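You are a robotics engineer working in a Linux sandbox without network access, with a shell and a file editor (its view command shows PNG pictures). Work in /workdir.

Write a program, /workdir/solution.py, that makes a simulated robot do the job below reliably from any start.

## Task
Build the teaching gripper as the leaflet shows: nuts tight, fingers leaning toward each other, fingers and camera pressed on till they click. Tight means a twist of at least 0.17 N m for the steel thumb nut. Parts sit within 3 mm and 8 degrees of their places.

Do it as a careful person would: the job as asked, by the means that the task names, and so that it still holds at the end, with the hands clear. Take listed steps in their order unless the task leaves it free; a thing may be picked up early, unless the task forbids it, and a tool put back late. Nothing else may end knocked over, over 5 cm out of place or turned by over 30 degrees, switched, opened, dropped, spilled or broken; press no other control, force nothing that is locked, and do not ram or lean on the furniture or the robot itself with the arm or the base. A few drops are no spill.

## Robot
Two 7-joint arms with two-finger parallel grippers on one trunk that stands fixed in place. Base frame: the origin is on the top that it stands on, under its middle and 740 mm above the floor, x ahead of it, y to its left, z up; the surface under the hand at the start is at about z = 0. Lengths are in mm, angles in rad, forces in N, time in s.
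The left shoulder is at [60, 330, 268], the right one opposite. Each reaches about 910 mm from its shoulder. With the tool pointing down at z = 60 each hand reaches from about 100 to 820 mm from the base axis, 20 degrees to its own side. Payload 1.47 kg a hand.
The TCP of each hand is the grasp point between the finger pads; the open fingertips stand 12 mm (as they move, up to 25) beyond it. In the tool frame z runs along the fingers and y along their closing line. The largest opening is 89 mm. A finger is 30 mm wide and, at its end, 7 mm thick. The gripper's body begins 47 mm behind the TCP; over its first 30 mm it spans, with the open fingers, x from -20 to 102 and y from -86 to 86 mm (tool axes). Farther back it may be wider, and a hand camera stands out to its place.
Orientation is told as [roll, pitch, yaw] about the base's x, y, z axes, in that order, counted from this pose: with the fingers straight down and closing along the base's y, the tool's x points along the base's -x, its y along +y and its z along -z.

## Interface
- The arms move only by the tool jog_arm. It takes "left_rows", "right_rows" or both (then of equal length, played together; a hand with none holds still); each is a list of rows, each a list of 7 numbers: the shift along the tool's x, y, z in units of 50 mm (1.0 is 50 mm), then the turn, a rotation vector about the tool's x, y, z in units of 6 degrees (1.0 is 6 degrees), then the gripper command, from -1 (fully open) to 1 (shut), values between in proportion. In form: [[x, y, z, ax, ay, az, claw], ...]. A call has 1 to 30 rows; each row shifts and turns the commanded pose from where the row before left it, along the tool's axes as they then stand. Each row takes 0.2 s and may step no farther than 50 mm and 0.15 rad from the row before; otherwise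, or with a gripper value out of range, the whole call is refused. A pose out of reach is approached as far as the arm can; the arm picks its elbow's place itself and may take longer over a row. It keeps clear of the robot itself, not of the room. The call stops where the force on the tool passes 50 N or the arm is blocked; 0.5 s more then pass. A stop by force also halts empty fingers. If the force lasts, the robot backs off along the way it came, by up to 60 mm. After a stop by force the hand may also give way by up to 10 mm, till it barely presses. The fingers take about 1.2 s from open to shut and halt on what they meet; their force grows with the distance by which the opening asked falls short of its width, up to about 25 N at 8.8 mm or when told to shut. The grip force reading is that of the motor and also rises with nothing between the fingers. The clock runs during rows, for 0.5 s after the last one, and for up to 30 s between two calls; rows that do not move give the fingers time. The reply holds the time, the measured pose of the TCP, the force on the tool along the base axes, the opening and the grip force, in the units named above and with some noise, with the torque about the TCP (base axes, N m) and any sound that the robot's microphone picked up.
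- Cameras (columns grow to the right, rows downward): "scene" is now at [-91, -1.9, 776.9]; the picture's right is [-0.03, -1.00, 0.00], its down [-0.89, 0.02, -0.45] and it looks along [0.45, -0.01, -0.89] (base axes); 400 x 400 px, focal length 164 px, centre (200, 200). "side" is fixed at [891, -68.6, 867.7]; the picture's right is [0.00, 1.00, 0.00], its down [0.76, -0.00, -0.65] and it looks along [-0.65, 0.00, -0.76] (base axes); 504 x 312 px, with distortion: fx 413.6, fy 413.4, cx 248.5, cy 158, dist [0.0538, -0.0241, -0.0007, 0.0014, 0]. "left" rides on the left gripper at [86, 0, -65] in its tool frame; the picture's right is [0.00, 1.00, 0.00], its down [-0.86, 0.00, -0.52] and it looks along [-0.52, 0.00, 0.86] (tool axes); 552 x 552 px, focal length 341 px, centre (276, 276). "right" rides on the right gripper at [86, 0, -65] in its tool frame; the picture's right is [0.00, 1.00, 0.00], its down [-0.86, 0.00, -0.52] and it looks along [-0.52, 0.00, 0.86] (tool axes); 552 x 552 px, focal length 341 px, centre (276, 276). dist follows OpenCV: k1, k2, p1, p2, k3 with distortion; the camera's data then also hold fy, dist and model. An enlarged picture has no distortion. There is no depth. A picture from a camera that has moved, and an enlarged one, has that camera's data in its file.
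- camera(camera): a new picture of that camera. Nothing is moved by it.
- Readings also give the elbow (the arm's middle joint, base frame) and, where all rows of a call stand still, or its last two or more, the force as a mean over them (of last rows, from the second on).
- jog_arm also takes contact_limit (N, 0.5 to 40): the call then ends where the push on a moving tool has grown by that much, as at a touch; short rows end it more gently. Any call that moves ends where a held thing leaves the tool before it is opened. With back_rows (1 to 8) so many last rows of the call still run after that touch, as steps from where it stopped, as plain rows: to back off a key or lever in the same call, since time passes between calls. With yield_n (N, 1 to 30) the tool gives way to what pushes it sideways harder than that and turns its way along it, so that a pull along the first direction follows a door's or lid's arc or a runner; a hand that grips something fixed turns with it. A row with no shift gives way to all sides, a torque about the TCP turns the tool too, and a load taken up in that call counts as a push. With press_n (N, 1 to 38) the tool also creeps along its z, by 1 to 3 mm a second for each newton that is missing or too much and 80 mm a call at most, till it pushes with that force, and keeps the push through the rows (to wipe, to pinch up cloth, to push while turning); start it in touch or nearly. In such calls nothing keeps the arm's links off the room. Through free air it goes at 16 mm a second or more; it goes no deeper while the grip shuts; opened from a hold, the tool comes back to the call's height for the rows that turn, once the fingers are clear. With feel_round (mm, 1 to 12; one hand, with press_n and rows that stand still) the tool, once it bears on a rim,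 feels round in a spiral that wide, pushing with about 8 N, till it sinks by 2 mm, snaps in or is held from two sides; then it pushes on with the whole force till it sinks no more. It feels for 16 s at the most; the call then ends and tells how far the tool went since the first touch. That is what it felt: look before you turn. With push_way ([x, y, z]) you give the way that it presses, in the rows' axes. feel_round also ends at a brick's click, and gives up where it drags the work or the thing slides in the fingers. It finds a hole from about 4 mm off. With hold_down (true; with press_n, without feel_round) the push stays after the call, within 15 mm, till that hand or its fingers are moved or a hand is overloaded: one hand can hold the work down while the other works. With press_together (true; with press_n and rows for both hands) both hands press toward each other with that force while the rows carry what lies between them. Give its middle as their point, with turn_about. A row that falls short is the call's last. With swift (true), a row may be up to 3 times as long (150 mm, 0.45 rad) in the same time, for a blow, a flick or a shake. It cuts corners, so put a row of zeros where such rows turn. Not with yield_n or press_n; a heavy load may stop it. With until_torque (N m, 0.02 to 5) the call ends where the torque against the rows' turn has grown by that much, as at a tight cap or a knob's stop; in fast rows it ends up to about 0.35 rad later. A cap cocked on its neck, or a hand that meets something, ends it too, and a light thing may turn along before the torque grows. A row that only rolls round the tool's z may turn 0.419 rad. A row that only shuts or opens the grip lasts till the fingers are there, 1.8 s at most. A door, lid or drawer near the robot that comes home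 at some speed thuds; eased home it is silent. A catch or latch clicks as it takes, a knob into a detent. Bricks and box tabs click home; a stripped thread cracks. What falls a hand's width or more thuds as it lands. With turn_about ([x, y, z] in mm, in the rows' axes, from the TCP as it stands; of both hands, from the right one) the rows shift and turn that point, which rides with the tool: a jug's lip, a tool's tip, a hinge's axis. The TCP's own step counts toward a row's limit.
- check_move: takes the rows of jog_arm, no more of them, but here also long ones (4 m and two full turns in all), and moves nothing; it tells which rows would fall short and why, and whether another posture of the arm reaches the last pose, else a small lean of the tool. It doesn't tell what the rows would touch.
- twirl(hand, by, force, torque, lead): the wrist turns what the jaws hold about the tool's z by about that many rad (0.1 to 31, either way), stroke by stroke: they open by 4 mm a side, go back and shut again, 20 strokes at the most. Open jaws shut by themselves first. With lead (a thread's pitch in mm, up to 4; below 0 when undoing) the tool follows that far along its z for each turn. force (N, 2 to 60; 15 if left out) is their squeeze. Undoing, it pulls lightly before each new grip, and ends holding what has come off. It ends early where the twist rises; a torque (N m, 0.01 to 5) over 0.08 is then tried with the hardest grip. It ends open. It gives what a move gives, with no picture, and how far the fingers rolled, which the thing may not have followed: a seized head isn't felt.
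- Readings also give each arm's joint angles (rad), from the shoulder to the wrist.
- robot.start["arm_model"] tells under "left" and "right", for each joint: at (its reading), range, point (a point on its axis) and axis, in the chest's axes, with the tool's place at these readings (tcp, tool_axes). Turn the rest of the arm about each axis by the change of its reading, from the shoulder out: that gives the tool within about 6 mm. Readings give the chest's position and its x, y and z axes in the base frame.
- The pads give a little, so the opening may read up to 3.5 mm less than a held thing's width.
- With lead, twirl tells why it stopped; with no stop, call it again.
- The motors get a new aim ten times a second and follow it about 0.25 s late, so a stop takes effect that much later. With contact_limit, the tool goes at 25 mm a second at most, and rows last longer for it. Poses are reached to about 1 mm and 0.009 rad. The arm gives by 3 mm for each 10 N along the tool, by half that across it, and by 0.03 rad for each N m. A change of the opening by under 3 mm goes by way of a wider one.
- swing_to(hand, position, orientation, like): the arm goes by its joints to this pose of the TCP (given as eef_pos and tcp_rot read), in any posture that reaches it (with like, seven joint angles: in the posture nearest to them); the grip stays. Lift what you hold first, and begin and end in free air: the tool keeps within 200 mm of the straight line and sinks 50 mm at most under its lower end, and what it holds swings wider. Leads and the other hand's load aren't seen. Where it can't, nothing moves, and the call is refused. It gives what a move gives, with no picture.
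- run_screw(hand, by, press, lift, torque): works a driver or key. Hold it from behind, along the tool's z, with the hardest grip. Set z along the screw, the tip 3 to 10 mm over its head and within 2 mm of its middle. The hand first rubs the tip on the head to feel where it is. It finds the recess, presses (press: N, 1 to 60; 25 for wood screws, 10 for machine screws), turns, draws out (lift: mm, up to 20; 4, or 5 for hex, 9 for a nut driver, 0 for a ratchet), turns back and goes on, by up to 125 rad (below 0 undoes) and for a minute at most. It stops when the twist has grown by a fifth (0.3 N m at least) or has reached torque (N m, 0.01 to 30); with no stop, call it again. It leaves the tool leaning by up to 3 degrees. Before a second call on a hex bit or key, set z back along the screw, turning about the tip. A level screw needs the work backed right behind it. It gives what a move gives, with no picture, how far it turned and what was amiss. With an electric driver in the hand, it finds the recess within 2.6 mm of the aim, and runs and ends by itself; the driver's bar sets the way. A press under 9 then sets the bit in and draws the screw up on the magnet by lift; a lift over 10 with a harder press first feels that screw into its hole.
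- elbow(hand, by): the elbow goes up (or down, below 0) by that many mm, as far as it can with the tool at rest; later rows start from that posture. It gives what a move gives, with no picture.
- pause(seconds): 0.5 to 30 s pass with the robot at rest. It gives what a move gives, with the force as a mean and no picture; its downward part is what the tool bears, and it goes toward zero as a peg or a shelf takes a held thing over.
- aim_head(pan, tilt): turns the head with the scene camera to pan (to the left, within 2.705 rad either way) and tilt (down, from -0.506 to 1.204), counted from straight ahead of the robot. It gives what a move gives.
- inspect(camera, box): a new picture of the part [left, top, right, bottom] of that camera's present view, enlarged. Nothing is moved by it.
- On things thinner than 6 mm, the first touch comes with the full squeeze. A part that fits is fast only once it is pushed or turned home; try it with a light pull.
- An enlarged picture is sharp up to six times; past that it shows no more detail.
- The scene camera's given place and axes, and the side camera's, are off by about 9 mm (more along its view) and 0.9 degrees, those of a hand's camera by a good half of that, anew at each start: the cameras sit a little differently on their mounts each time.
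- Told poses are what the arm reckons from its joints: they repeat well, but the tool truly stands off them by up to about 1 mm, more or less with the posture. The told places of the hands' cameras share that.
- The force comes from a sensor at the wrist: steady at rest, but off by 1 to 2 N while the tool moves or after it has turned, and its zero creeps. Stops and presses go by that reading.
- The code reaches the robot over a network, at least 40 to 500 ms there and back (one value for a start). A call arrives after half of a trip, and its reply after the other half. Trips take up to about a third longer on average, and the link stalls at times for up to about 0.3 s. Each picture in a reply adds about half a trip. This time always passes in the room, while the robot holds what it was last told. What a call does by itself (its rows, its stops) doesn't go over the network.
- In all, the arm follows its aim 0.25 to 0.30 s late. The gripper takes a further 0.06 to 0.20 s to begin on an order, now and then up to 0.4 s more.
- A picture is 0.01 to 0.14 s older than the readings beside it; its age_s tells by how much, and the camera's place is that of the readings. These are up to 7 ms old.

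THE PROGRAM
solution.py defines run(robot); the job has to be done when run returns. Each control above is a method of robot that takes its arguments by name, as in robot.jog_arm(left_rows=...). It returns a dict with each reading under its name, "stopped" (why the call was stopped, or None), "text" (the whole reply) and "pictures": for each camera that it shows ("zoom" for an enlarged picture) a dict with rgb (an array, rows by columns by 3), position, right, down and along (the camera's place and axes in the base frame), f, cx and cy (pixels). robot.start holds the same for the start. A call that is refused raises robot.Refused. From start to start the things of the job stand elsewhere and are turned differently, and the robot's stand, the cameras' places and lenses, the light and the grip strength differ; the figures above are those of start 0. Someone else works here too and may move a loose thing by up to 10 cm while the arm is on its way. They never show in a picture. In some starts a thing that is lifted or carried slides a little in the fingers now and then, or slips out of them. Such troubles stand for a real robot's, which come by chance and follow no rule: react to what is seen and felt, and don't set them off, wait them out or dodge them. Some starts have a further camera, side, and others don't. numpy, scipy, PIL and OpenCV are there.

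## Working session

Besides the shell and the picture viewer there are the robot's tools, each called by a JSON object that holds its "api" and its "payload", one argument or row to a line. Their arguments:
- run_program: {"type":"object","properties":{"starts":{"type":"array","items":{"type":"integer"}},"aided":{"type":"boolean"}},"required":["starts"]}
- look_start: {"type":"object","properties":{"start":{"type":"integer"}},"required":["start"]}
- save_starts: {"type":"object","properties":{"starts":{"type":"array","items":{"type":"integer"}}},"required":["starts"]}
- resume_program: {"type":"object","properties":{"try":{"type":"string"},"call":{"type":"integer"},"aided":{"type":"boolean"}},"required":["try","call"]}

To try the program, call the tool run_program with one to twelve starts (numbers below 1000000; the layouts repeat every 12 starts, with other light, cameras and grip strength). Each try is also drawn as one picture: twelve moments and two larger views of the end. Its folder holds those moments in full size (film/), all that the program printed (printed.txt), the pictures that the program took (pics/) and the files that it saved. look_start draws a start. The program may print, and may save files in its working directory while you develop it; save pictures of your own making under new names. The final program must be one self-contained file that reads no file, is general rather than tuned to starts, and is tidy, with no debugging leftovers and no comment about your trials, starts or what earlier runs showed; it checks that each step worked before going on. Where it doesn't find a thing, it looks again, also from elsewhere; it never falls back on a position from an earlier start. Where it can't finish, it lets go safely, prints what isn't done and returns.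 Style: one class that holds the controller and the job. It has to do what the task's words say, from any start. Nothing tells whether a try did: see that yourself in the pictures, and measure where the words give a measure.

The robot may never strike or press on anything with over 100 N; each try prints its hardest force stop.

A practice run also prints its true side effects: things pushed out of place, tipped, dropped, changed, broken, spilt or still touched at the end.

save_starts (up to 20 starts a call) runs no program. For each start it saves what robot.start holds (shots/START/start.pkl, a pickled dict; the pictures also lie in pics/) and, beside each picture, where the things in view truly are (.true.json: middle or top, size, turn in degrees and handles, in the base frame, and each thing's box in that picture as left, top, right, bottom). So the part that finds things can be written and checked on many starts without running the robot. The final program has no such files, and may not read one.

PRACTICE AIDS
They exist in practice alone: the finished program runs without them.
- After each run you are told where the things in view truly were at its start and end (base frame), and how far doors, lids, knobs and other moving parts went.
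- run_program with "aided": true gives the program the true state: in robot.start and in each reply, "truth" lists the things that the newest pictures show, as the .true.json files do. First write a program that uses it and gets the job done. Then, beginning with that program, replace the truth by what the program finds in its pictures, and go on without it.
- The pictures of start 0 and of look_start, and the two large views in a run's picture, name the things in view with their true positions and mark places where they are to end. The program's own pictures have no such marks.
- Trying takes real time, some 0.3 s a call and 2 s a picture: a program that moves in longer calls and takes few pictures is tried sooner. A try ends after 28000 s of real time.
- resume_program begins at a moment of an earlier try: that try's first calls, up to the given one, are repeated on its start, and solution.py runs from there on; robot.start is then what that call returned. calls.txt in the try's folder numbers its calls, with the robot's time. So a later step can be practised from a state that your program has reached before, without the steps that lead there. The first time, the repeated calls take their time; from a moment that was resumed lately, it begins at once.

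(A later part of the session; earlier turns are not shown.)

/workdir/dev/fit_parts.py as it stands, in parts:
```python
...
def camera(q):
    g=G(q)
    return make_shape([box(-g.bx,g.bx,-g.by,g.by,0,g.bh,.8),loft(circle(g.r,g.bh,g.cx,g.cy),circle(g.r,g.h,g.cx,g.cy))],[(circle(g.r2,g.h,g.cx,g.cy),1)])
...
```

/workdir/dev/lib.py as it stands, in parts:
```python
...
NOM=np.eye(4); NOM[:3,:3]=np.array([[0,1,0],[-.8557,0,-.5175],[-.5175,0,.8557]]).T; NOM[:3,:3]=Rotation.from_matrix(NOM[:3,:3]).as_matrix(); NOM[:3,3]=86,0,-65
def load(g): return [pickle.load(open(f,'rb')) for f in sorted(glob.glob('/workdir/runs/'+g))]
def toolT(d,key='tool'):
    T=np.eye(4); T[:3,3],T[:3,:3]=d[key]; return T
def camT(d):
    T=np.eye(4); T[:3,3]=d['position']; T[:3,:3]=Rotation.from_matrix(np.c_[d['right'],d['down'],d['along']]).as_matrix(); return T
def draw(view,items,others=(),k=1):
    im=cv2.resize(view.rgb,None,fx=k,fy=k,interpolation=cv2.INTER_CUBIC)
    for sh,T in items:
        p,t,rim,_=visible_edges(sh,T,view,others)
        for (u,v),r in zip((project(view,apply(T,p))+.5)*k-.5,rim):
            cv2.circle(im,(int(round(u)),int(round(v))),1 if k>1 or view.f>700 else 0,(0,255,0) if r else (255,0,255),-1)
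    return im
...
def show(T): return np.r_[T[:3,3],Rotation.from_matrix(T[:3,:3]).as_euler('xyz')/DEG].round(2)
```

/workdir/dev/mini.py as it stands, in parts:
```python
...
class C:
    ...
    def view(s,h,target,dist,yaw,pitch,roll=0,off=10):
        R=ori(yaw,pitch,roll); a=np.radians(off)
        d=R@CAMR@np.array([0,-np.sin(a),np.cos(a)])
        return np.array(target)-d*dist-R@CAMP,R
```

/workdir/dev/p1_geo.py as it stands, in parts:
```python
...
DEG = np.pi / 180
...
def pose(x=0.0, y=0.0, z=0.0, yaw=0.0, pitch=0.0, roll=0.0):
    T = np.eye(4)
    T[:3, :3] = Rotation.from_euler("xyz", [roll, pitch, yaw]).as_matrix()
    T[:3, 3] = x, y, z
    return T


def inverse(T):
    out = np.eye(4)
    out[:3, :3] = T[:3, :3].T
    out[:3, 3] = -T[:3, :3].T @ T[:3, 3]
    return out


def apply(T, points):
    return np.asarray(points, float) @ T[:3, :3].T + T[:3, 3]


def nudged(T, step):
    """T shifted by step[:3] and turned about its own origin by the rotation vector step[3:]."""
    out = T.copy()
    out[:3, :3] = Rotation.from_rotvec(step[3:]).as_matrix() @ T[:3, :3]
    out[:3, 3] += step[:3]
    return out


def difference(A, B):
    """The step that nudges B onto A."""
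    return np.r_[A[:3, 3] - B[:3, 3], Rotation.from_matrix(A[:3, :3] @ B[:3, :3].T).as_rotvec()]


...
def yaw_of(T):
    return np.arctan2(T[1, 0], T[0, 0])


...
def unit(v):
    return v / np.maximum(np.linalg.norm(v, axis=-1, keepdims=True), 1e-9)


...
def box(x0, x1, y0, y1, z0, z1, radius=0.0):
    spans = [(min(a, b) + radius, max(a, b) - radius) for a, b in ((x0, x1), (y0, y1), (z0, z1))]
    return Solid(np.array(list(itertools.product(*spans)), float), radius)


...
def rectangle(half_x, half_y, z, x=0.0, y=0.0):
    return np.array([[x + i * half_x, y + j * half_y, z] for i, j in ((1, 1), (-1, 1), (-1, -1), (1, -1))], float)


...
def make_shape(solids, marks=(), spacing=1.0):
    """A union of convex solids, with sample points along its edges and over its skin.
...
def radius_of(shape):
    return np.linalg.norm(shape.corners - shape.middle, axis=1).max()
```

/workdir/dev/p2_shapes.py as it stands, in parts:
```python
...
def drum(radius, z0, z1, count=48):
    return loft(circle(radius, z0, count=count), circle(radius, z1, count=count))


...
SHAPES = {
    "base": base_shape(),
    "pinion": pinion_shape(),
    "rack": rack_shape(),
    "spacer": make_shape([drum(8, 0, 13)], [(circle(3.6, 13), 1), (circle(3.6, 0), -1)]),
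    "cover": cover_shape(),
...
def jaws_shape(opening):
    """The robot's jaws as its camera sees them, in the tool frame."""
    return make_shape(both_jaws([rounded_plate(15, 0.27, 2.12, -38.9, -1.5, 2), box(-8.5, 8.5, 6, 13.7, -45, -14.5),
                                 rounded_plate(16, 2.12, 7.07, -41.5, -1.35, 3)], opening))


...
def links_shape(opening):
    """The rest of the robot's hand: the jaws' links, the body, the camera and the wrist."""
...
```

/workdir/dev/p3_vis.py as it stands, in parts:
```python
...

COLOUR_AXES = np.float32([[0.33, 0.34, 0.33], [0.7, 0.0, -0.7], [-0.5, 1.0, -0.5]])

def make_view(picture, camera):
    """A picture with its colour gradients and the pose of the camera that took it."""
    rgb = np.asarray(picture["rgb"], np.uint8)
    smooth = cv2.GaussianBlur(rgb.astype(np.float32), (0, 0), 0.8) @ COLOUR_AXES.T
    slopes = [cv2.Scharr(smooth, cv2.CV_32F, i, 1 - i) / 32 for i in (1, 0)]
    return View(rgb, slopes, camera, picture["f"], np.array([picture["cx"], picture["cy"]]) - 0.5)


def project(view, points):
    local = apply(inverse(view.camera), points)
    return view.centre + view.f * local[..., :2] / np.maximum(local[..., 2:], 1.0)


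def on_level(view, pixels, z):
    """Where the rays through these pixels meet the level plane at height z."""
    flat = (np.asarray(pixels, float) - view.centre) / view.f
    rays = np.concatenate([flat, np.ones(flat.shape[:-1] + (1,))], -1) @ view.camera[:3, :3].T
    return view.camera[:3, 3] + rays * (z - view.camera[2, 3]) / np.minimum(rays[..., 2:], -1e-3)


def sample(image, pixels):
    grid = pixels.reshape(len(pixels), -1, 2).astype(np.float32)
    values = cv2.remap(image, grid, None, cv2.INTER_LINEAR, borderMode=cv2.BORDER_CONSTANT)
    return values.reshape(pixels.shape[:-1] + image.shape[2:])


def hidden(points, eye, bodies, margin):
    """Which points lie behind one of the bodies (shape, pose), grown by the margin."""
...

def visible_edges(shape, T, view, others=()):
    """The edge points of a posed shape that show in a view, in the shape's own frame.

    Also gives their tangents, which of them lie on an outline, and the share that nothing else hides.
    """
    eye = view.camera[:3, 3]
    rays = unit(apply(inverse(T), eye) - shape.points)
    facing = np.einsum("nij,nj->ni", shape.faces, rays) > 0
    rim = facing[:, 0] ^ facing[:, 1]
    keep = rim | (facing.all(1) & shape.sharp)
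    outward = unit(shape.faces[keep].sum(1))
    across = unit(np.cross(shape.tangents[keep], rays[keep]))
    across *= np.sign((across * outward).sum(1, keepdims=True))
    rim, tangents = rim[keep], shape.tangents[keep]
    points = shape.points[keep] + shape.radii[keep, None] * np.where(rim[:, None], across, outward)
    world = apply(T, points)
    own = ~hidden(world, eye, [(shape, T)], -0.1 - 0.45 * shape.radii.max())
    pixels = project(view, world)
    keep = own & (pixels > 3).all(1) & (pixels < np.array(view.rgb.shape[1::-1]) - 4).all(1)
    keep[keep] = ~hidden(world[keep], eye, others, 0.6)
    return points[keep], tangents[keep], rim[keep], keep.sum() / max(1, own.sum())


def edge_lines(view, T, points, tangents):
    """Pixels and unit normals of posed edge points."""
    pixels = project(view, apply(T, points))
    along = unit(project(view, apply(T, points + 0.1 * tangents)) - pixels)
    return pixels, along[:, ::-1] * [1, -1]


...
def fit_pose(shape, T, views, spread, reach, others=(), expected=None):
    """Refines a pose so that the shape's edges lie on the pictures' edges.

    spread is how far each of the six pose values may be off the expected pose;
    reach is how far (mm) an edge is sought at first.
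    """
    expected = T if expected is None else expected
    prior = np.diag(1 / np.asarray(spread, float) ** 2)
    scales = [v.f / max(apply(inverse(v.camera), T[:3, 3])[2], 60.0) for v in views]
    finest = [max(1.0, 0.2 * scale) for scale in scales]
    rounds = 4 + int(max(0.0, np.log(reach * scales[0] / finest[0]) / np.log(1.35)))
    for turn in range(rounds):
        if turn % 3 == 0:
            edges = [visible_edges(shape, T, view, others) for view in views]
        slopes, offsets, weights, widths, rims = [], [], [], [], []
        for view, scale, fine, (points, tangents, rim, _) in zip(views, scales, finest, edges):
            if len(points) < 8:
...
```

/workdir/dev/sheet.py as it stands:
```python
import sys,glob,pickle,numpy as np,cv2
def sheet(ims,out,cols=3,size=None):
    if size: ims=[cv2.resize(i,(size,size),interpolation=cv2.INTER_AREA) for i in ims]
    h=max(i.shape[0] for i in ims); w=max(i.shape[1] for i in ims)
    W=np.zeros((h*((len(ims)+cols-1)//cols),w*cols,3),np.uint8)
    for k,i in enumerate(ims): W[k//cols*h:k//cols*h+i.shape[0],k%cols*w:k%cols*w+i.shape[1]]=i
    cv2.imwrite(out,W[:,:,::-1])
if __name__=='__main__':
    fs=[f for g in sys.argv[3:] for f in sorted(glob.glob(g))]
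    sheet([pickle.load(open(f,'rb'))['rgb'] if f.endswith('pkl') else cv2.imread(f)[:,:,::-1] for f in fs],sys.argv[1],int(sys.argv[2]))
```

View /workdir/pics/a.png

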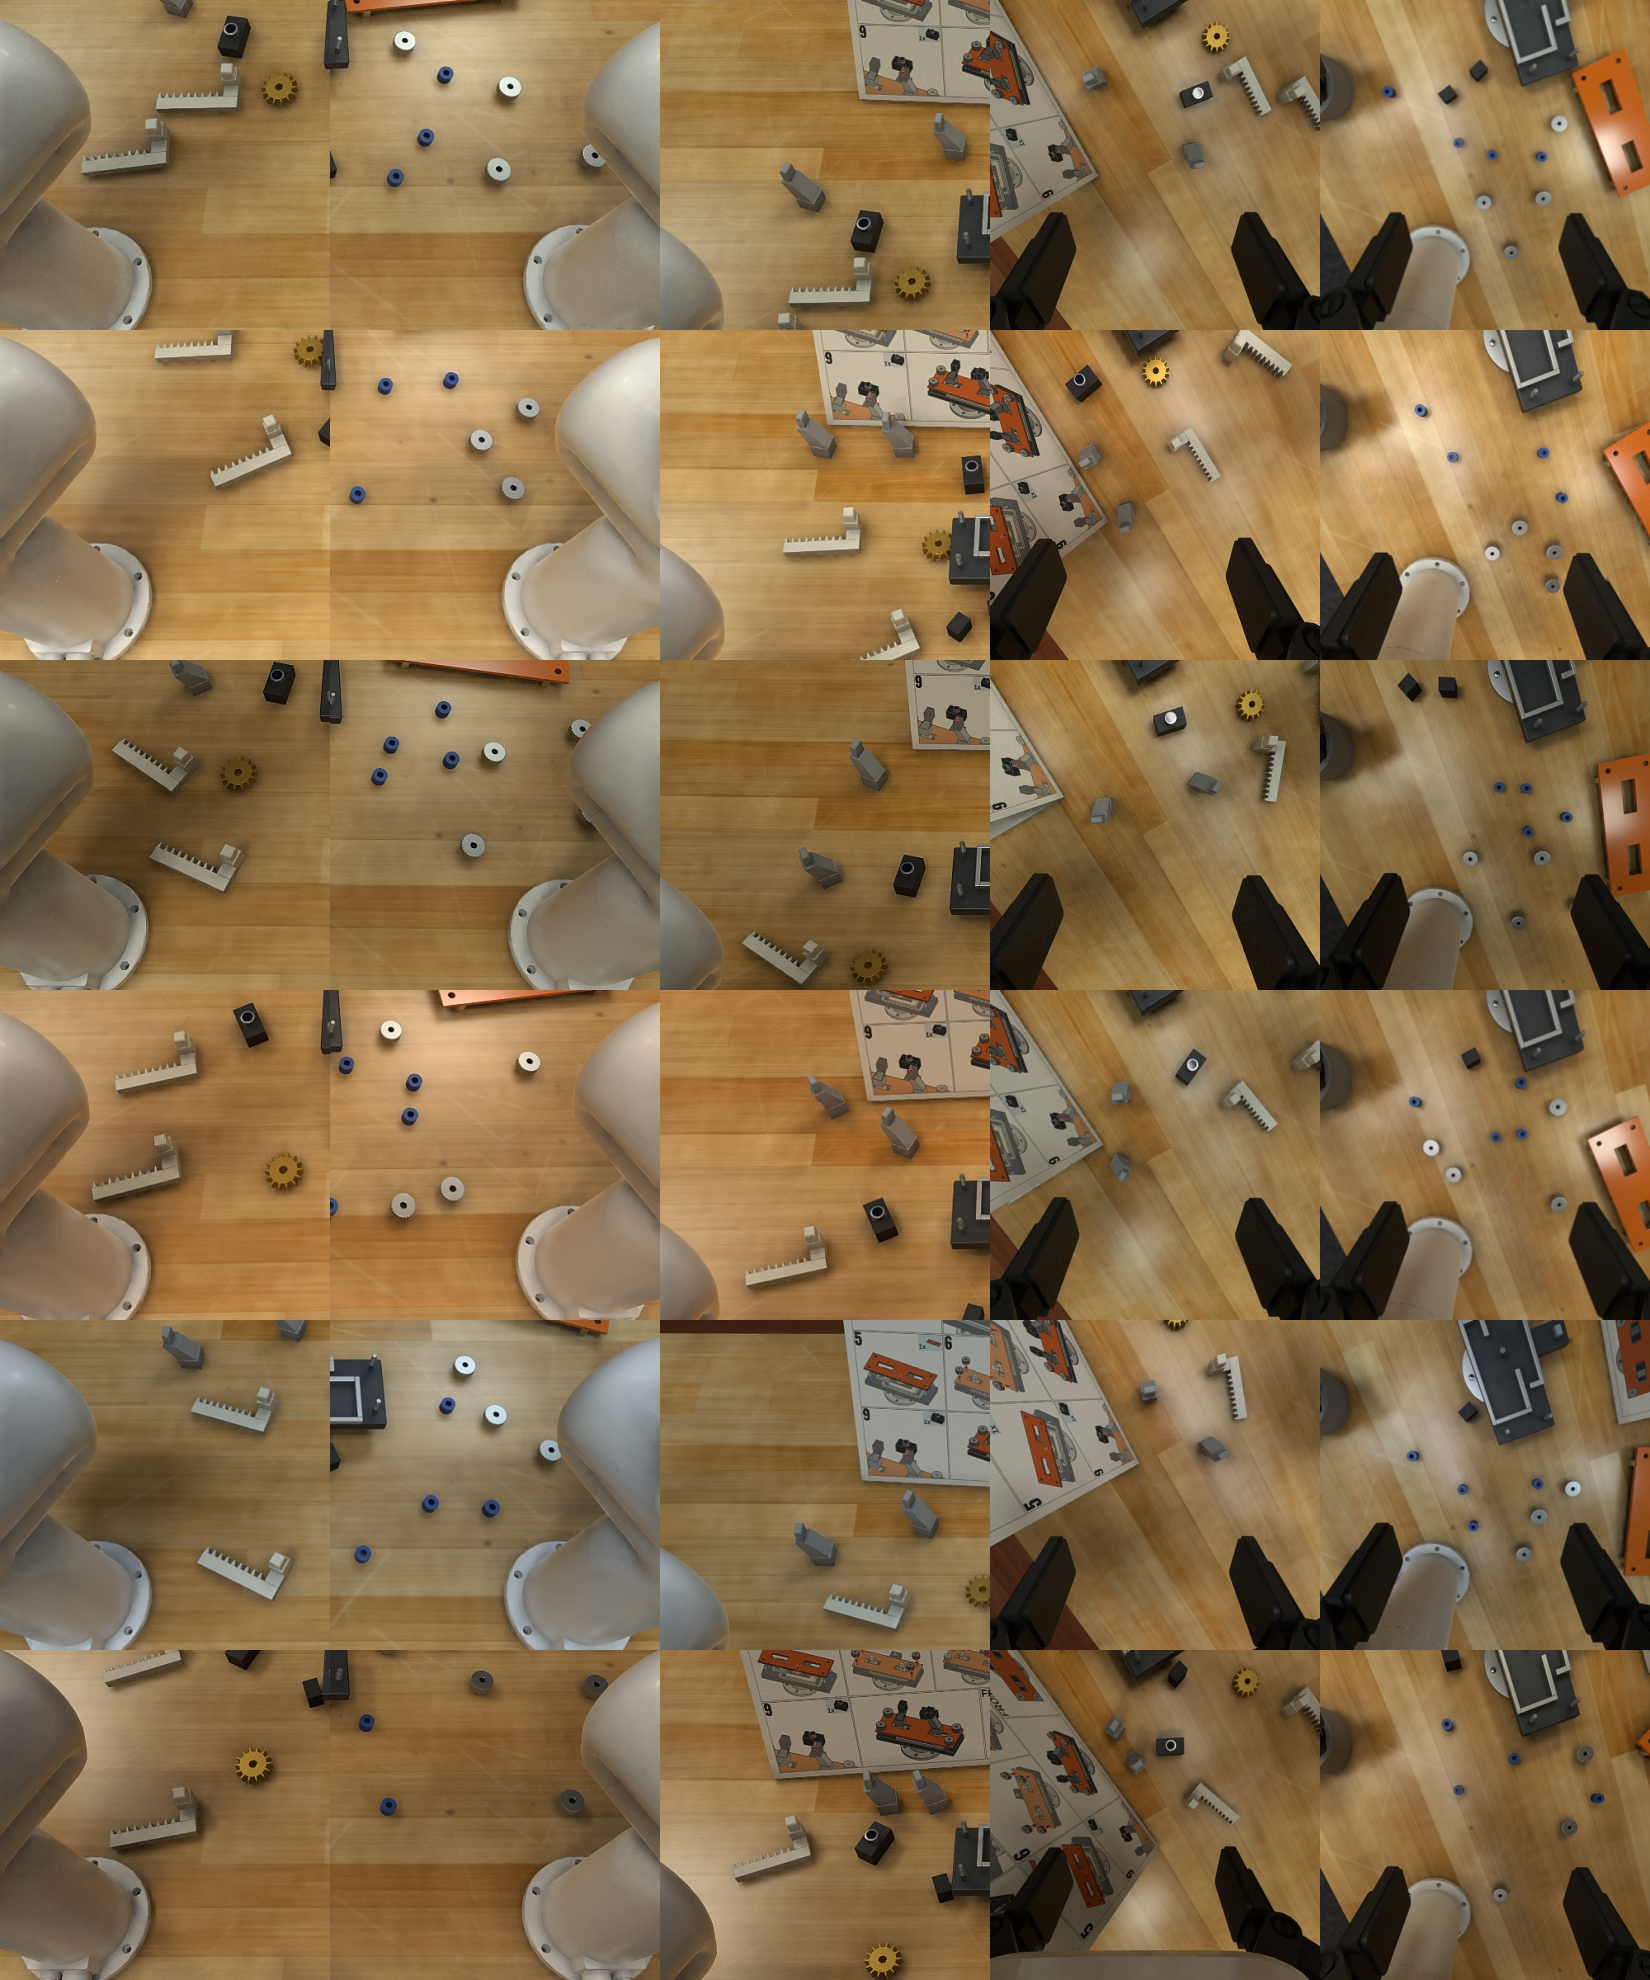

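```bash
cd /workdir; python - <<'EOF'
p='dev/p3_vis.py'; s=open(p).read()
s=s.replace('''    slopes = [cv2.Scharr(smooth, cv2.CV_32F, i, 1 - i) / 32 for i in (1, 0)]
''','''    gain = 160 / (cv2.blur(cv2.blur(smooth[..., 0], (51, 51)), (51, 51))[..., None] + 30)
    slopes = [cv2.Scharr(smooth, cv2.CV_32F, i, 1 - i) / 32 * gain for i in (1, 0)]
''')
old=s[s.index('def visible_edges'):s.index('def edge_lines')]
new='''def facing_edges(shape, eye):
    """The edge points that show from this place, their tangents, and which of them lie on an outline."""
    rays = unit(eye - shape.points)
    facing = np.einsum("nij,nj->ni", shape.faces, rays) > 0
    rim = facing[:, 0] ^ facing[:, 1]
    keep = rim | (facing.all(1) & shape.sharp)
    outward = unit(shape.faces[keep].sum(1))
    across = unit(np.cross(shape.tangents[keep], rays[keep]))
    across *= np.sign((across * outward).sum(1, keepdims=True))
    rim, tangents = rim[keep], shape.tangents[keep]
    points = shape.points[keep] + shape.radii[keep, None] * np.where(rim[:, None], across, outward)
    keep = ~hidden(points, eye, [(shape, np.eye(4))], -0.1 - 0.45 * shape.radii.max())
    return points[keep], tangents[keep], rim[keep]


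def visible_edges(shape, T, view, others=()):
    """The facing edges of a posed shape that lie in a view and that nothing hides, and their share of all."""
    eye = view.camera[:3, 3]
    points, tangents, rim = facing_edges(shape, apply(inverse(T), eye))
    world = apply(T, points)
    pixels = project(view, world)
    keep = (pixels > 3).all(1) & (pixels < np.array(view.rgb.shape[1::-1]) - 4).all(1)
    keep[keep] = ~hidden(world[keep], eye, others, 0.6)
    return points[keep], tangents[keep], rim[keep], keep.mean()


def pixels_per_mm(view, point):
    return view.f / max(apply(inverse(view.camera), point)[2], 60.0)


'''
s=s.replace(old,new)
s=s.replace('scales = [v.f / max(apply(inverse(v.camera), T[:3, 3])[2], 60.0) for v in views]','scales = [pixels_per_mm(view, apply(T, shape.middle)) for view in views]')
s=s.replace('''    return pixels, along[:, ::-1] * [1, -1]''','''    return pixels, along[..., ::-1] * [1, -1]''')
s+='''def edge_maps(view, mask=None):
    """For eight directions, how clear an edge lies at or beside each pixel; masked pixels stay neutral."""
    gx, gy = view.slopes
    xx, xy, yy = (gx * gx).sum(2), (gx * gy).sum(2), (gy * gy).sum(2)
    across = [np.sqrt(np.abs(xx * np.cos(a) ** 2 + xy * np.sin(2 * a) + yy * np.sin(a) ** 2))
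              for a in np.arange(8, dtype=np.float32) * np.float32(np.pi / 8)]
    strengths = [np.maximum(across[k] - across[k - 4], 0) ** 2 for k in range(8)]
    maps = np.array([cv2.dilate(np.uint8(255 * s / (s + 4.0 ** 2)), np.ones((3, 3))) for s in strengths])
    if mask is not None:
        maps[:, mask] = NEUTRAL
    return np.pad(maps, ((0, 0), (BORDER, BORDER), (BORDER, BORDER)), constant_values=NEUTRAL)


@functools.lru_cache(maxsize=None)
def template(kind, direction):
    """A fixed number of edge points and their tangents, as seen from afar in this direction."""
    shape = SHAPES[kind]
    points, tangents, rim = facing_edges(shape, shape.middle + 900 * unit(np.array(direction, float)))
    picks = np.repeat(np.arange(len(points)), np.where(rim, 3, 1))
    picks = picks[np.linspace(0, len(picks) - 1, 64 if radius_of(shape) < 120 else 192).astype(int)]
    return np.array([points[picks], points[picks] + 0.1 * tangents[picks]])


def match(kind, view, maps, poses, reach):
    """Slides the shape, in each of the poses, up to reach pixels over the edge maps.

    Gives the best score and place for each pose.
    """
    poses, middle = np.array(poses), SHAPES[kind].middle
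    middles = poses[:, :3, :3] @ middle + poses[:, :3, 3]
    directions = np.rint(6 * unit(np.einsum("nji,nj->ni", poses[:, :3, :3], view.camera[:3, 3] - middles)))
    points = np.array([template(kind, tuple(direction)) for direction in directions])
    pixels = project(view, np.einsum("nij,nabj->nabi", poses[:, :3, :3], points) + poses[:, None, None, :3, 3])
    along = pixels[:, 1] - pixels[:, 0]
    layers = np.rint(np.arctan2(along[..., 0], -along[..., 1]) * 8 / np.pi).astype(int) % 8
    reach, (_, height, width) = int(min(reach, BORDER // 2)), maps.shape
    u, v = np.clip(np.rint(pixels[:, 0]) + BORDER, reach, np.array([width, height]) - reach - 1).astype(int).T
    steps = np.arange(-reach, reach + 1, int(np.clip(1.5 * pixels_per_mm(view, middles[0]), 2, 4)))
    shifts = np.stack(np.meshgrid(steps, steps), -1).reshape(-1, 2)
    cells, offsets = (layers * height + v.T) * width + u.T, shifts @ [1, width]
    scores = np.array([maps.take(row[:, None] + offsets).sum(0, dtype=np.uint16) for row in cells])
    found = project(view, middles) + shifts[scores.argmax(1)]
    poses[:, :3, 3] += on_level(view, found, middles[:, 2:]) - middles
    return scores.max(1) / 255 / cells.shape[1], poses


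'''
s=s.replace('''COLOUR_AXES =''','''NEUTRAL = 90
BORDER = 300
COLOUR_AXES =''')
open(p,'w').write(s)
EOF
cat > dev/t_cal.py <<'EOF'
from lib import *
import time
def calibrate(obs, mount, base):
    # obs: (tool, pose in camera, whitening, is_base)
    def res(x):
        M=nudged(mount,x[:6]); B=nudged(base,x[6:]); out=[difference(M,NOM)/[6,6,6,.012,.012,.012],[(B[2,3]-45)/1.0],B[2,:2]/0.002]
        for tool,rel,W,isb in obs: out.append(W@difference(tool@M@rel,B if isb else tool))
        return np.concatenate(out)
    r=least_squares(res,np.zeros(12),x_scale=[1,1,1,.01,.01,.01]*2,loss='soft_l1',f_scale=2)
    return nudged(mount,r.x[:6]),nudged(base,r.x[6:]),r.fun
def white(fit,floor): return np.linalg.cholesky(np.linalg.inv(np.linalg.inv(fit.information+1e-6*np.eye(6))*0.3+np.diag(np.array(floor)**2))).T
out={}
for s in range(12):
    D=load(f'00[78]_start{s}/shot_*.pkl'); t=time.time()
    d=D[5]; v=make_view(d,camT(d)); maps=edge_maps(v)
    sc,P=match('base',v,maps,[pose(370,0,45,a*DEG) for a in range(-180,180,3)],100)
    f=fit_pose(SHAPES['base'],P[sc.argmax()],[v],[20,20,.1,.001,.001,.1],4)
    print(s,'scene %.2f %.2f'%(sc.max(),f.score),show(f.pose),'%.1f'%(time.time()-t))
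    out[s]={}
    for h in ('left','right'):
        mount=NOM.copy(); base=f.pose; ds=[d for d in D if d['cam']==h and d['name']=='base']; t=time.time()
        obs=[]; ss=[]
        for d in ds:
            v=make_view(d,d['T']@mount); own=[(jaws_shape(89),d['T']),(links_shape(89),d['T'])]
            sc,P=match('base',v,edge_maps(v),[base@pose(yaw=a*DEG) for a in range(-6,7,2)],50)
            g=fit_pose(SHAPES['base'],P[sc.argmax()],[v],[10,10,10,.03,.03,.05],4,own)
            obs.append((d['T'],inverse(v.camera)@g.pose,white(g,[.2,.2,.2,.0015,.0015,.0015]),True)); ss.append(g.score)
        mount,base,r=calibrate(obs,mount,base); m0=mount
        for d in ds:
            v=make_view(d,d['T']@mount)
            g=fit_pose(jaws_shape(round(d['opening'],1)),d['T'],[v],[1,1,1.5,.003,.003,.003],1.5,[(links_shape(89),d['T'])])
            obs.append((d['T'],inverse(v.camera)@g.pose,white(g,[.1,.1,.1,.003,.003,.003]),False)); ss.append(g.score)
        mount,base,r=calibrate(obs,mount,base)
        chk=[]
        for d in [d for d in D if d['cam']==h and d['name']=='jaws']:
            g=fit_pose(jaws_shape(round(d['opening'],1)),np.eye(4),[make_view(d,mount)],[1,1,1,.0005,.0005,.0005],1,[(links_shape(round(d['opening'])),np.eye(4))]); chk+=list(g.pose[:3,3])
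        print('  ',h[0],np.round(ss,2),(difference(mount,NOM)/[1,1,1,DEG,DEG,DEG]).round(2),'d',difference(mount,m0)[:3].round(1),show(base),'r %.1f'%np.abs(r[9:]).max(),np.round(chk,2))
        out[s][h]=(mount,base)
pickle.dump(out,open('/workdir/dev/cal.pkl','wb'))
EOF
cd dev; time python t_cal.py
```

```text
0 scene 0.80 0.64 [298.56   5.42  44.99   0.     0.    -0.61] 0.9
   l [0.85 0.82 0.84 0.78 0.78 0.77] [ 4.   -0.29 -6.64  0.36 -0.17  0.62] d [0.1 0.3 1. ] [329.37   0.24  44.52   0.09  -0.13  -0.1 ] r 1.0 [-0.33 -0.05  0.63  0.04 -0.09  0.37]
   r [0.85 0.84 0.85 0.82 0.81 0.79] [-3.84  4.41  3.75 -0.34 -0.27  0.08] d [-0.1  0.1  0.7] [329.87   0.22  44.71   0.04  -0.1   -0.01] r 1.2 [-0.3   0.    0.61 -0.25  0.02  0.72]
1 scene 0.80 0.72 [327.33  -0.57  45.01  -0.    -0.01   0.24] 0.4
   l [0.83 0.84 0.83 0.77 0.79 0.76] [ 2.58  0.87  0.73  0.04 -0.23  0.1 ] d [0.1 0.5 0.4] [329.6   -0.55  44.44   0.08  -0.14  -0.44] r 2.0 [-0.12 -0.05  0.36 -0.77 -0.05  1.24]
   r [0.79 0.77 0.79 0.71 0.7  0.68] [ 8.14 -0.42 -5.06 -0.04 -0.04 -0.01] d [-0.2  0.1  0.2] [330.56  -0.22  44.38   0.01  -0.07  -0.25] r 3.9 [-0.15  0.    0.32 -0.21  0.05  0.75]
2 scene 0.86 0.66 [322.89 -12.09  44.99  -0.     0.01   0.01] 0.3
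   l [0.82 0.81 0.82 0.76 0.73 0.73] [ 0.45  2.36  4.73  0.19 -0.08  0.09] d [-0.1  0.1  0.6] [330.32   0.29  44.59   0.02  -0.09   0.13] r 1.1 [-0.15  0.01  0.4  -0.31 -0.03  0.8 ]
   r [0.82 0.78 0.82 0.76 0.76 0.74] [ 2.11 -2.95 -5.77  0.1   0.21  0.  ] d [-0.3  0.1 -0.1] [329.75   0.59  44.81   0.05  -0.1    0.07] r 1.4 [-0.17  0.03  0.44 -0.19  0.08  0.81]
3 scene 0.94 0.76 [336.52   9.53  44.99   0.     0.    -0.13] 0.4
   l [0.84 0.86 0.84 0.82 0.82 0.81] [-1.14  5.97  1.05  0.14 -0.03  0.53] d [0.3 0.8 0.5] [329.94   0.01  45.57   0.09  -0.27  -0.39] r 1.6 [-0.09 -0.03  0.22  0.19 -0.02  0.2 ]
   r [0.83 0.81 0.82 0.78 0.75 0.74] [ 4.36  1.91  6.12  0.32 -0.29  0.11] d [0.2 0.1 0.7] [330.06  -0.17  44.73  -0.01  -0.07  -0.03] r 0.8 [ 0.03  0.    0.19  0.48  0.01 -0.02]
4 scene 0.83 0.73 [332.85 -15.47  45.01  -0.01  -0.01   0.15] 0.4
   l [0.84 0.85 0.83 0.78 0.77 0.75] [-0.56 -3.14  6.95  0.31 -0.08  0.17] d [-0.1 -0.1  0.5] [329.86   0.22  44.39   0.02  -0.06   0.01] r 0.6 [-0.39  0.02  0.71 -0.73  0.03  1.38]
   r [0.84 0.82 0.83 0.77 0.75 0.75] [-2.85  0.48  3.94  0.14 -0.09 -0.05] d [0.1 0.2 0.7] [330.05  -0.23  44.38  -0.03  -0.06  -0.09] r 0.9 [-0.4   0.01  0.69 -0.82  0.04  1.45]
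5 scene 0.81 0.78 [335.36   3.61  45.01   0.    -0.01  -0.5 ] 0.4
   l [0.84 0.85 0.84 0.78 0.79 0.78] [-3.67  3.06  6.99  0.02  0.4  -0.39] d [-0.5  0.4 -0. ] [330.58  -0.64  45.44  -0.03  -0.15  -0.35] r 1.1 [-0.13  0.05  0.42 -0.64  0.12  1.17]
   r [0.83 0.82 0.83 0.78 0.76 0.75] [-0.2  -2.38  2.53  0.52  0.52 -0.09] d [-0.2  0.3  1.2] [329.52  -0.72  43.91  -0.04  -0.06   0.07] r 1.5 [-0.17 -0.04  0.4  -0.17 -0.04  0.59]
6 scene 0.78 0.65 [336.26   7.    45.01  -0.    -0.01   0.67] 0.4
   l [0.83 0.82 0.82 0.74 0.74 0.73] [ 0.21 -2.02 -0.3  -0.12 -0.16 -0.3 ] d [-0.2 -0.   0.3] [329.89  -0.35  44.49   0.01  -0.07  -0.05] r 0.8 [-0.14  0.    0.42 -0.94  0.01  1.66]
   r [0.8  0.78 0.8  0.73 0.71 0.7 ] [-0.17 -2.01  1.59  0.17  0.38  0.04] d [-0.3  0.   0. ] [330.17  -0.61  43.7   -0.03  -0.06   0.04] r 1.2 [-0.19 -0.03  0.41 -0.27 -0.02  0.8 ]
7 scene 0.85 0.80 [339.58  11.84  45.01  -0.    -0.01   0.59] 0.4
   l [0.83 0.83 0.83 0.8  0.81 0.81] [ 6.72  1.48 -8.64 -0.03  0.39  0.15] d [-0.6  0.3  0. ] [330.14  -0.44  44.72   0.02  -0.12  -0.  ] r 1.9 [-0.25 -0.03  0.65 -0.39 -0.06  0.91]
   r [0.83 0.46 0.83 0.34 0.34 0.33] [ 7.09  2.41  3.22 -0.11 -0.67 -0.65] d [ 3.1 -0.4  0.2] [330.58   0.66  35.93  -0.08  -0.09   0.37] r 19.0 [-1.36  0.45 -0.45 -0.64  0.36  0.56]
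8 scene 0.76 0.62 [278.92 -41.52  44.99  -0.     0.01  -0.28] 0.4
   l [0.79 0.81 0.81 0.75 0.75 0.74] [ 4.79  1.88 -0.77  0.07  0.5   0.15] d [-0.2 -0.2  0.2] [279.99 -50.14  44.55  -0.05   0.1   -0.02] r 1.0 [-0.17  0.01  0.43 -0.75 -0.03  1.41]
   r [0.79 0.77 0.79 0.76 0.74 0.71] [-2.7   1.94 -1.37  0.04  0.12 -0.04] d [-0.2 -0.2  0.2] [280.08 -49.31  45.43   0.07   0.03  -0.07] r 0.7 [-0.16  0.03  0.51  0.08  0.04  0.52]
9 scene 0.78 0.76 [309.27   7.48  44.98   0.     0.01   1.34] 0.3
   l [0.82 0.82 0.82 0.8  0.79 0.79] [-5.31  4.94  6.6  -0.6   0.02  0.01] d [-0.  -0.2 -0.3] [329.88  -0.35  44.56   0.02  -0.1   -0.04] r 1.0 [-0.01 -0.02  0.19  0.13 -0.04  0.42]
   r [0.83 0.82 0.46 0.75 0.74 0.71] [ 1.16 -4.67 -8.14 -0.42  0.22  0.17] d [-1.8 -0.5 -3. ] [330.64  -0.06  44.82   0.    -0.1    0.26] r 16.5 [ 0.08 -0.04  0.29 -0.62 -0.11  1.36]
10 scene 0.84 0.70 [317.54   1.9   44.98  -0.     0.01   0.32] 0.4
   l [0.83 0.8  0.83 0.76 0.75 0.74] [ 3.15 -3.6  -6.31 -0.36 -0.23  0.02] d [-0.6 -0.3  0.2] [330.01  -0.61  45.    -0.01  -0.11  -0.29] r 1.7 [-0.11  0.03  0.42 -0.58  0.11  1.32]
   r [0.82 0.78 0.81 0.74 0.72 0.69] [ 6.02 -1.78 -7.79 -0.89 -0.29  0.07] d [-0.4 -0.3  0.9] [329.91   0.01  44.36   0.    -0.11   0.07] r 1.4 [-0.16 -0.    0.43 -0.89  0.05  1.44]
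11 scene 0.77 0.53 [349.59  -2.82  45.    -0.    -0.     0.78] 0.4
   l [0.83 0.4  0.82 0.17 0.2  0.18] [-1.53  8.46  2.73  0.23 -0.26  0.12] d [ 0.   0.8 -0.2] [330.31  -0.39  29.58  -0.03  -0.15   0.36] r 35.2 [-0.33 -0.88  0.31 -1.03  0.83 -0.09]
   r [0.84 0.83 0.82 0.78 0.77 0.77] [ 5.75 -0.71 -1.57  0.35  0.6  -0.05] d [-0.4  0.3 -0.6] [329.53   0.39  44.85   0.01  -0.09   0.08] r 1.9 [-0.09  0.01  0.33 -0.75  0.06  1.28]
real	0m34.115s
user	0m33.396s
sys	0m0.508s
```

```bash
cd /workdir; cat >> dev/p3_vis.py <<'EOF'
def best_fit(kind, view, poses, reach, spread, others=(), tries=3):
    """The best fit of a shape that lies, in one of the poses, within reach pixels of where that pose has it."""
    scores, found = match(kind, view, edge_maps(view), poses, reach)
    first = 2 + 1.5 / pixels_per_mm(view, found[0][:3, 3])
    fits = [fit_pose(SHAPES[kind], found[i], [view], spread, first, others) for i in np.argsort(-scores)[:tries]]
    return max(fits, key=lambda fit: fit.score)


def sighting(carrier, view, fit, floor, of_base):
    """What a fit tells of a camera's mount: the pose of its carrier, that of the thing in the camera, a weight."""
    covariance = 0.3 * np.linalg.inv(fit.information + 1e-6 * np.eye(6)) + np.diag(np.repeat(floor, 3) ** 2)
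    return carrier, inverse(view.camera) @ fit.pose, np.linalg.cholesky(np.linalg.inv(covariance)).T, of_base


def fit_mount(sightings, mount, mount_spread, base, base_spread):
    """The camera's mount and the base's pose that agree best with sightings of the base and of the jaws."""
    def misfit(x):
        errors = [weight @ difference(carrier @ nudged(mount, x[:6]) @ seen, nudged(base, x[6:]) if of_base else carrier)
                  for carrier, seen, weight, of_base in sightings]
        return np.concatenate([x / spread] + errors)

    spread = np.r_[np.repeat(mount_spread, 3), base_spread]
    x = least_squares(misfit, np.zeros(12), x_scale=np.repeat([1, 0.01, 1, 0.01], 3), loss="soft_l1", f_scale=2).x
    return nudged(mount, x[:6]), nudged(base, x[6:])


EOF
cat > dev/t_cal.py <<'EOF'
from lib import *
import time
def medium(D):
    d=dict(D[0]); v=make_view(d,camT(d)); u,w=project(v,np.array([480,50,50.])); k=d['f']*.42
    z=200/k; f=d['f']*z; cx=(d['cx']-(u-k))*z; cy=(d['cy']-(w-k))*z; im=np.zeros((800,800,3),np.uint8)
    for e in D[:7]:
        a=2*f/e['f']; cv2.warpAffine(e['rgb'],np.array([[a,0,2*cx-.5-a*(e['cx']-.5)],[0,a,2*cy-.5-a*(e['cy']-.5)]]),(800,800),im,borderMode=cv2.BORDER_TRANSPARENT)
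    d.update(rgb=cv2.resize(im,(400,400),interpolation=cv2.INTER_AREA),f=f,cx=cx,cy=cy); return d
out={}; ims=[]
for s in range(12):
    D=load(f'00[78]_start{s}/shot_*.pkl'); t=time.time()
    truth={(t['name'],tuple(t.get('centre',t.get('top')))):t for d in D for t in (d['truth'] or [])}
    dm=medium(D); vm=make_view(dm,camT(dm))
    f=best_fit('base',vm,[pose(370,0,45,a*DEG) for a in range(-180,180,4)],100,[20,20,20,.005,.005,.1])
    out[s]={'truth':list(truth.values())}
    line=f'{s} scene {f.score:.2f} '
    for h in ('left','right'):
        mount=NOM.copy(); base=f.pose.copy(); base[2,3]=45; ds=[d for d in D if d['cam']==h and d['name']=='base']
        obs=[]; ss=[]; level=pose(*base[:3,3],yaw_of(base))
        for d in ds:
            v=make_view(d,d['T']@mount); own=[(jaws_shape(89),d['T']),(links_shape(89),d['T'])]
            g=best_fit('base',v,[base@pose(z=z,yaw=a*DEG) for a in range(-4,5,2) for z in range(-12,13,6)],70,[10,10,10,.03,.03,.05],own)
            obs.append(sighting(d['T'],v,g,[.2,.0015],True)); ss.append(g.score)
            mount,base=fit_mount(obs,NOM,[6,.012],level,[50,50,1,.002,.002,1])
        for d in ds:
            v=make_view(d,d['T']@mount)
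            g=fit_pose(jaws_shape(round(d['opening'],1)),d['T'],[v],[1,1,1.5,.003,.003,.003],1.5,[(links_shape(89),d['T'])])
            obs.append(sighting(d['T'],v,g,[.1,.003],False)); ss.append(g.score)
        mount,base=fit_mount(obs,NOM,[6,.012],level,[50,50,1,.002,.002,1])
        line+=f'{np.round(ss[:4],2)} {show(base)} '
        out[s][h]=(mount,base)
    m,_=fit_mount([sighting(vm.camera,vm,f,[1,.002],True)],np.eye(4),[12,.016],base,[.1,.1,.1,.001,.001,.001])
    out[s]['scene']=m
    vm=make_view(dm,camT(dm)@m)
    L=best_fit('leaflet',vm,[pose(x,y,0,a*DEG) for a in range(-30,31,3) for x in (430,480,530) for y in (-150,-75,0,75,150,225)],30,[30,30,.1,.001,.02,.1])
    out[s]['leaflet']=L.pose
    tl=[t for t in truth.values() if t['name']=='leaflet']
    print(line,'\n    leaf %.2f'%L.score,show(L.pose),apply(L.pose,SHAPES['leaflet'].middle),[(t['centre'],t['size'],t['yaw']) for t in tl],len(truth))
    ims.append(draw(vm,[(SHAPES['leaflet'],L.pose),(SHAPES['base'],base)]))
print(set(k[0] for k in truth))
pickle.dump(out,open('/workdir/dev/cal.pkl','wb')); sheet(ims,'/workdir/pics/a.png',4)
EOF
cd dev; time python t_cal.py
```

```text
0 scene 0.79 [0.85 0.82 0.84 0.78] [329.37   0.25  44.51   0.09  -0.13  -0.11] [0.85 0.84 0.85 0.82] [329.87   0.22  44.71   0.04  -0.09   0.01]  
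    leaf 0.80 [489.48  65.65  -0.     0.07   1.41   2.54] [560.944  68.652 130.139] [] 16
1 scene 0.80 [0.83 0.84 0.83 0.77] [329.6   -0.55  44.43   0.08  -0.14  -0.45] [0.79 0.77 0.79 0.71] [330.56  -0.22  44.37   0.01  -0.07  -0.23]  
    leaf 0.77 [543.45  32.26  -0.    -0.08   1.59  -2.7 ] [615.313  29.053 129.917] [] 16
2 scene 0.77 [0.82 0.81 0.82 0.76] [330.32   0.29  44.59   0.02  -0.09   0.13] [0.82 0.79 0.82 0.76] [329.75   0.59  44.79   0.05  -0.11   0.06]  
    leaf 0.80 [484.74 127.64  -0.01  -0.     0.91  -0.22] [555.138 127.366 130.747] [] 16
3 scene 0.79 [0.84 0.86 0.84 0.82] [329.94   0.01  45.57   0.09  -0.27  -0.39] [0.83 0.81 0.82 0.78] [330.06  -0.18  44.73  -0.    -0.07  -0.02]  
    leaf 0.78 [536.38  70.47   0.02   0.01  -0.05  -1.24] [604.553  68.974 131.94 ] [] 16
4 scene 0.78 [0.84 0.85 0.83 0.78] [329.86   0.22  44.4    0.02  -0.06   0.01] [0.84 0.82 0.83 0.77] [330.05  -0.24  44.38  -0.03  -0.07  -0.08]  
    leaf 0.72 [495.63 130.95   0.02   0.01  -0.2   -1.94] [563.429 128.628 132.125] [([575.0, 130.0, 133.0], [420.0, 193.0, 265.0], -93.0)] 19
5 scene 0.79 [0.84 0.85 0.84 0.78] [330.58  -0.64  45.45  -0.03  -0.15  -0.35] [0.83 0.82 0.83 0.78] [329.53  -0.71  43.91  -0.04  -0.07   0.05]  
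    leaf 0.84 [545.   -37.02   0.02  -0.     0.19  -0.57] [613.739 -37.695 131.652] [] 16
6 scene 0.79 [0.83 0.82 0.82 0.74] [329.89  -0.35  44.48   0.01  -0.07  -0.06] [0.8  0.78 0.8  0.73] [330.17  -0.6   43.69  -0.03  -0.07   0.03]  
    leaf 0.82 [525.31  14.66   0.01   0.01   0.15   2.19] [593.917  17.258 131.691] [] 16
7 scene 0.77 [0.83 0.83 0.83 0.8 ] [330.14  -0.44  44.7    0.02  -0.12   0.01] [0.83 0.85 0.83 0.77] [330.62   0.49  44.86   0.08  -0.09   0.02]  
    leaf 0.80 [540.29 -10.49   0.01   0.08   1.42   3.03] [611.742  -6.886 130.137] [] 16
8 scene 0.78 [0.79 0.81 0.81 0.75] [280.   -50.16  44.55  -0.05   0.1   -0.  ] [0.79 0.77 0.79 0.76] [280.07 -49.31  45.42   0.07   0.03  -0.08]  
    leaf 0.75 [453.77  18.39   0.02  -0.09   1.52  -3.9 ] [525.384  13.703 130.023] [] 16
9 scene 0.80 [0.82 0.82 0.82 0.8 ] [329.87  -0.35  44.56   0.01  -0.11  -0.06] [0.83 0.82 0.83 0.8 ] [330.17  -0.18  44.75  -0.01  -0.11   0.21]  
    leaf 0.83 [490.15  82.84   0.01   0.08   0.75   5.8 ] [559.831  89.727 130.969] [] 16
10 scene 0.77 [0.83 0.81 0.83 0.76] [330.01  -0.6   45.    -0.01  -0.1   -0.3 ] [0.82 0.78 0.81 0.74] [329.91   0.01  44.35   0.    -0.08   0.07]  
    leaf 0.74 [473.94  81.45  -0.     0.01   2.38   0.78] [547.672  82.422 128.901] [] 16
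11 scene 0.79 [0.83 0.83 0.82 0.8 ] [330.29  -0.25  45.14  -0.05  -0.16  -0.02] [0.84 0.83 0.82 0.78] [329.54   0.39  44.84   0.02  -0.08   0.04]  
    leaf 0.80 [499.66 127.06   0.02   0.16   1.6    5.49] [571.322 133.575 129.923] [] 16
{'brass pinion', 'spacer', 'toothed rack', 'gripper finger', 'slotted cover', 'rubber tip', 'steel thumb nut'}
real	1m0.721s
user	0m59.829s
sys	0m0.686s
```

View /workdir/pics/a.png

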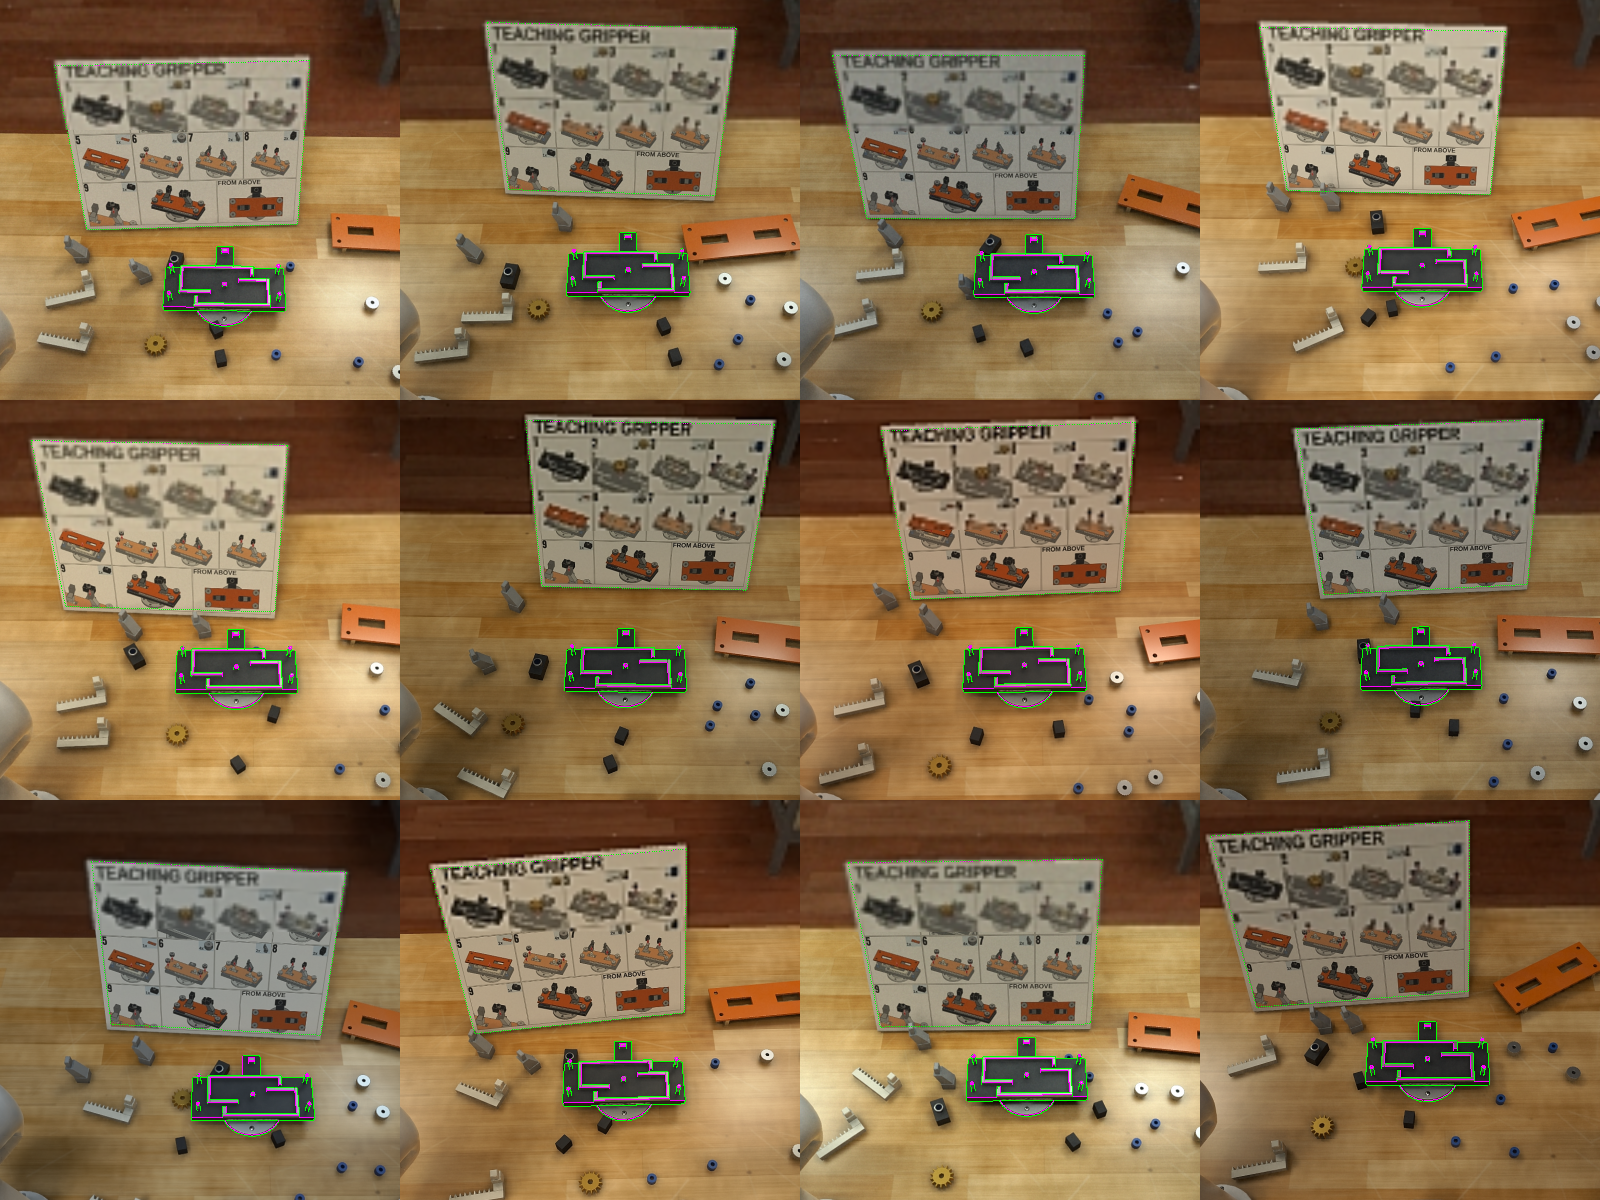

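```bash
cd /workdir/dev; cat > t.py <<'EOF'
from lib import *
C=pickle.load(open('cal.pkl','rb'))
D=load('008_start4/shot_*.pkl'); ims=[]
L=pose(575,130,0,-2.6*DEG)@pose(-96.5,0,0,0,27*DEG)
for i in (0,5,12,7):
    d=D[i]; v=make_view(d,camT(d)@C[4]['scene'] if d['cam']=='scene' else d['T']@C[4][d['cam']][0])
    y,z=np.meshgrid(np.arange(230,-230,-.5),np.arange(320,-20,-.5))
    im=sample(v.rgb,project(v,apply(L,np.stack([0*y,y,z],-1)))).copy()
    cv2.rectangle(im,(40,46),(880,640),(0,255,0),1); ims.append(im)
sheet(ims,'../pics/a.png',2)
# flange radius
D=load('005_start0/shot_00*base.pkl'); he=np.load('he0_left.npy')
vs=[make_view(d,toolT(d)@C[0]['left'][0]) for d in D]
plate=make_shape([box(-40,40,-106,106,-15,7),box(37,85,-16,16,-12,0)])
for z in (-41,-39,-37,-35):
    print(z,[round(fit_pose(make_shape([drum(r,-45,z,96)]),C[0]['left'][1],vs,[.1,.1,.1,.001,.001,.001],.5,[(plate,C[0]['left'][1])]).score,2) for r in range(46,58)])
EOF
python t.py
```

```text
-41 [np.float64(0.05), np.float64(0.11), np.float64(0.17), np.float64(0.27), np.float64(0.29), np.float64(0.34), np.float64(0.31), np.float64(0.35), np.float64(0.42), np.float64(0.51), np.float64(0.3), np.float64(0.17)]
-39 [np.float64(0.06), np.float64(0.11), np.float64(0.17), np.float64(0.24), np.float64(0.24), np.float64(0.33), np.float64(0.33), np.float64(0.34), np.float64(0.49), np.float64(0.52), np.float64(0.26), np.float64(0.13)]
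-37 [np.float64(0.06), np.float64(0.12), np.float64(0.18), np.float64(0.24), np.float64(0.2), np.float64(0.3), np.float64(0.33), np.float64(0.34), np.float64(0.61), np.float64(0.46), np.float64(0.18), np.float64(0.13)]
-35 [np.float64(0.06), np.float64(0.12), np.float64(0.19), np.float64(0.23), np.float64(0.2), np.float64(0.26), np.float64(0.31), np.float64(0.36), np.float64(0.7), np.float64(0.39), np.float64(0.14), np.float64(0.14)]
```

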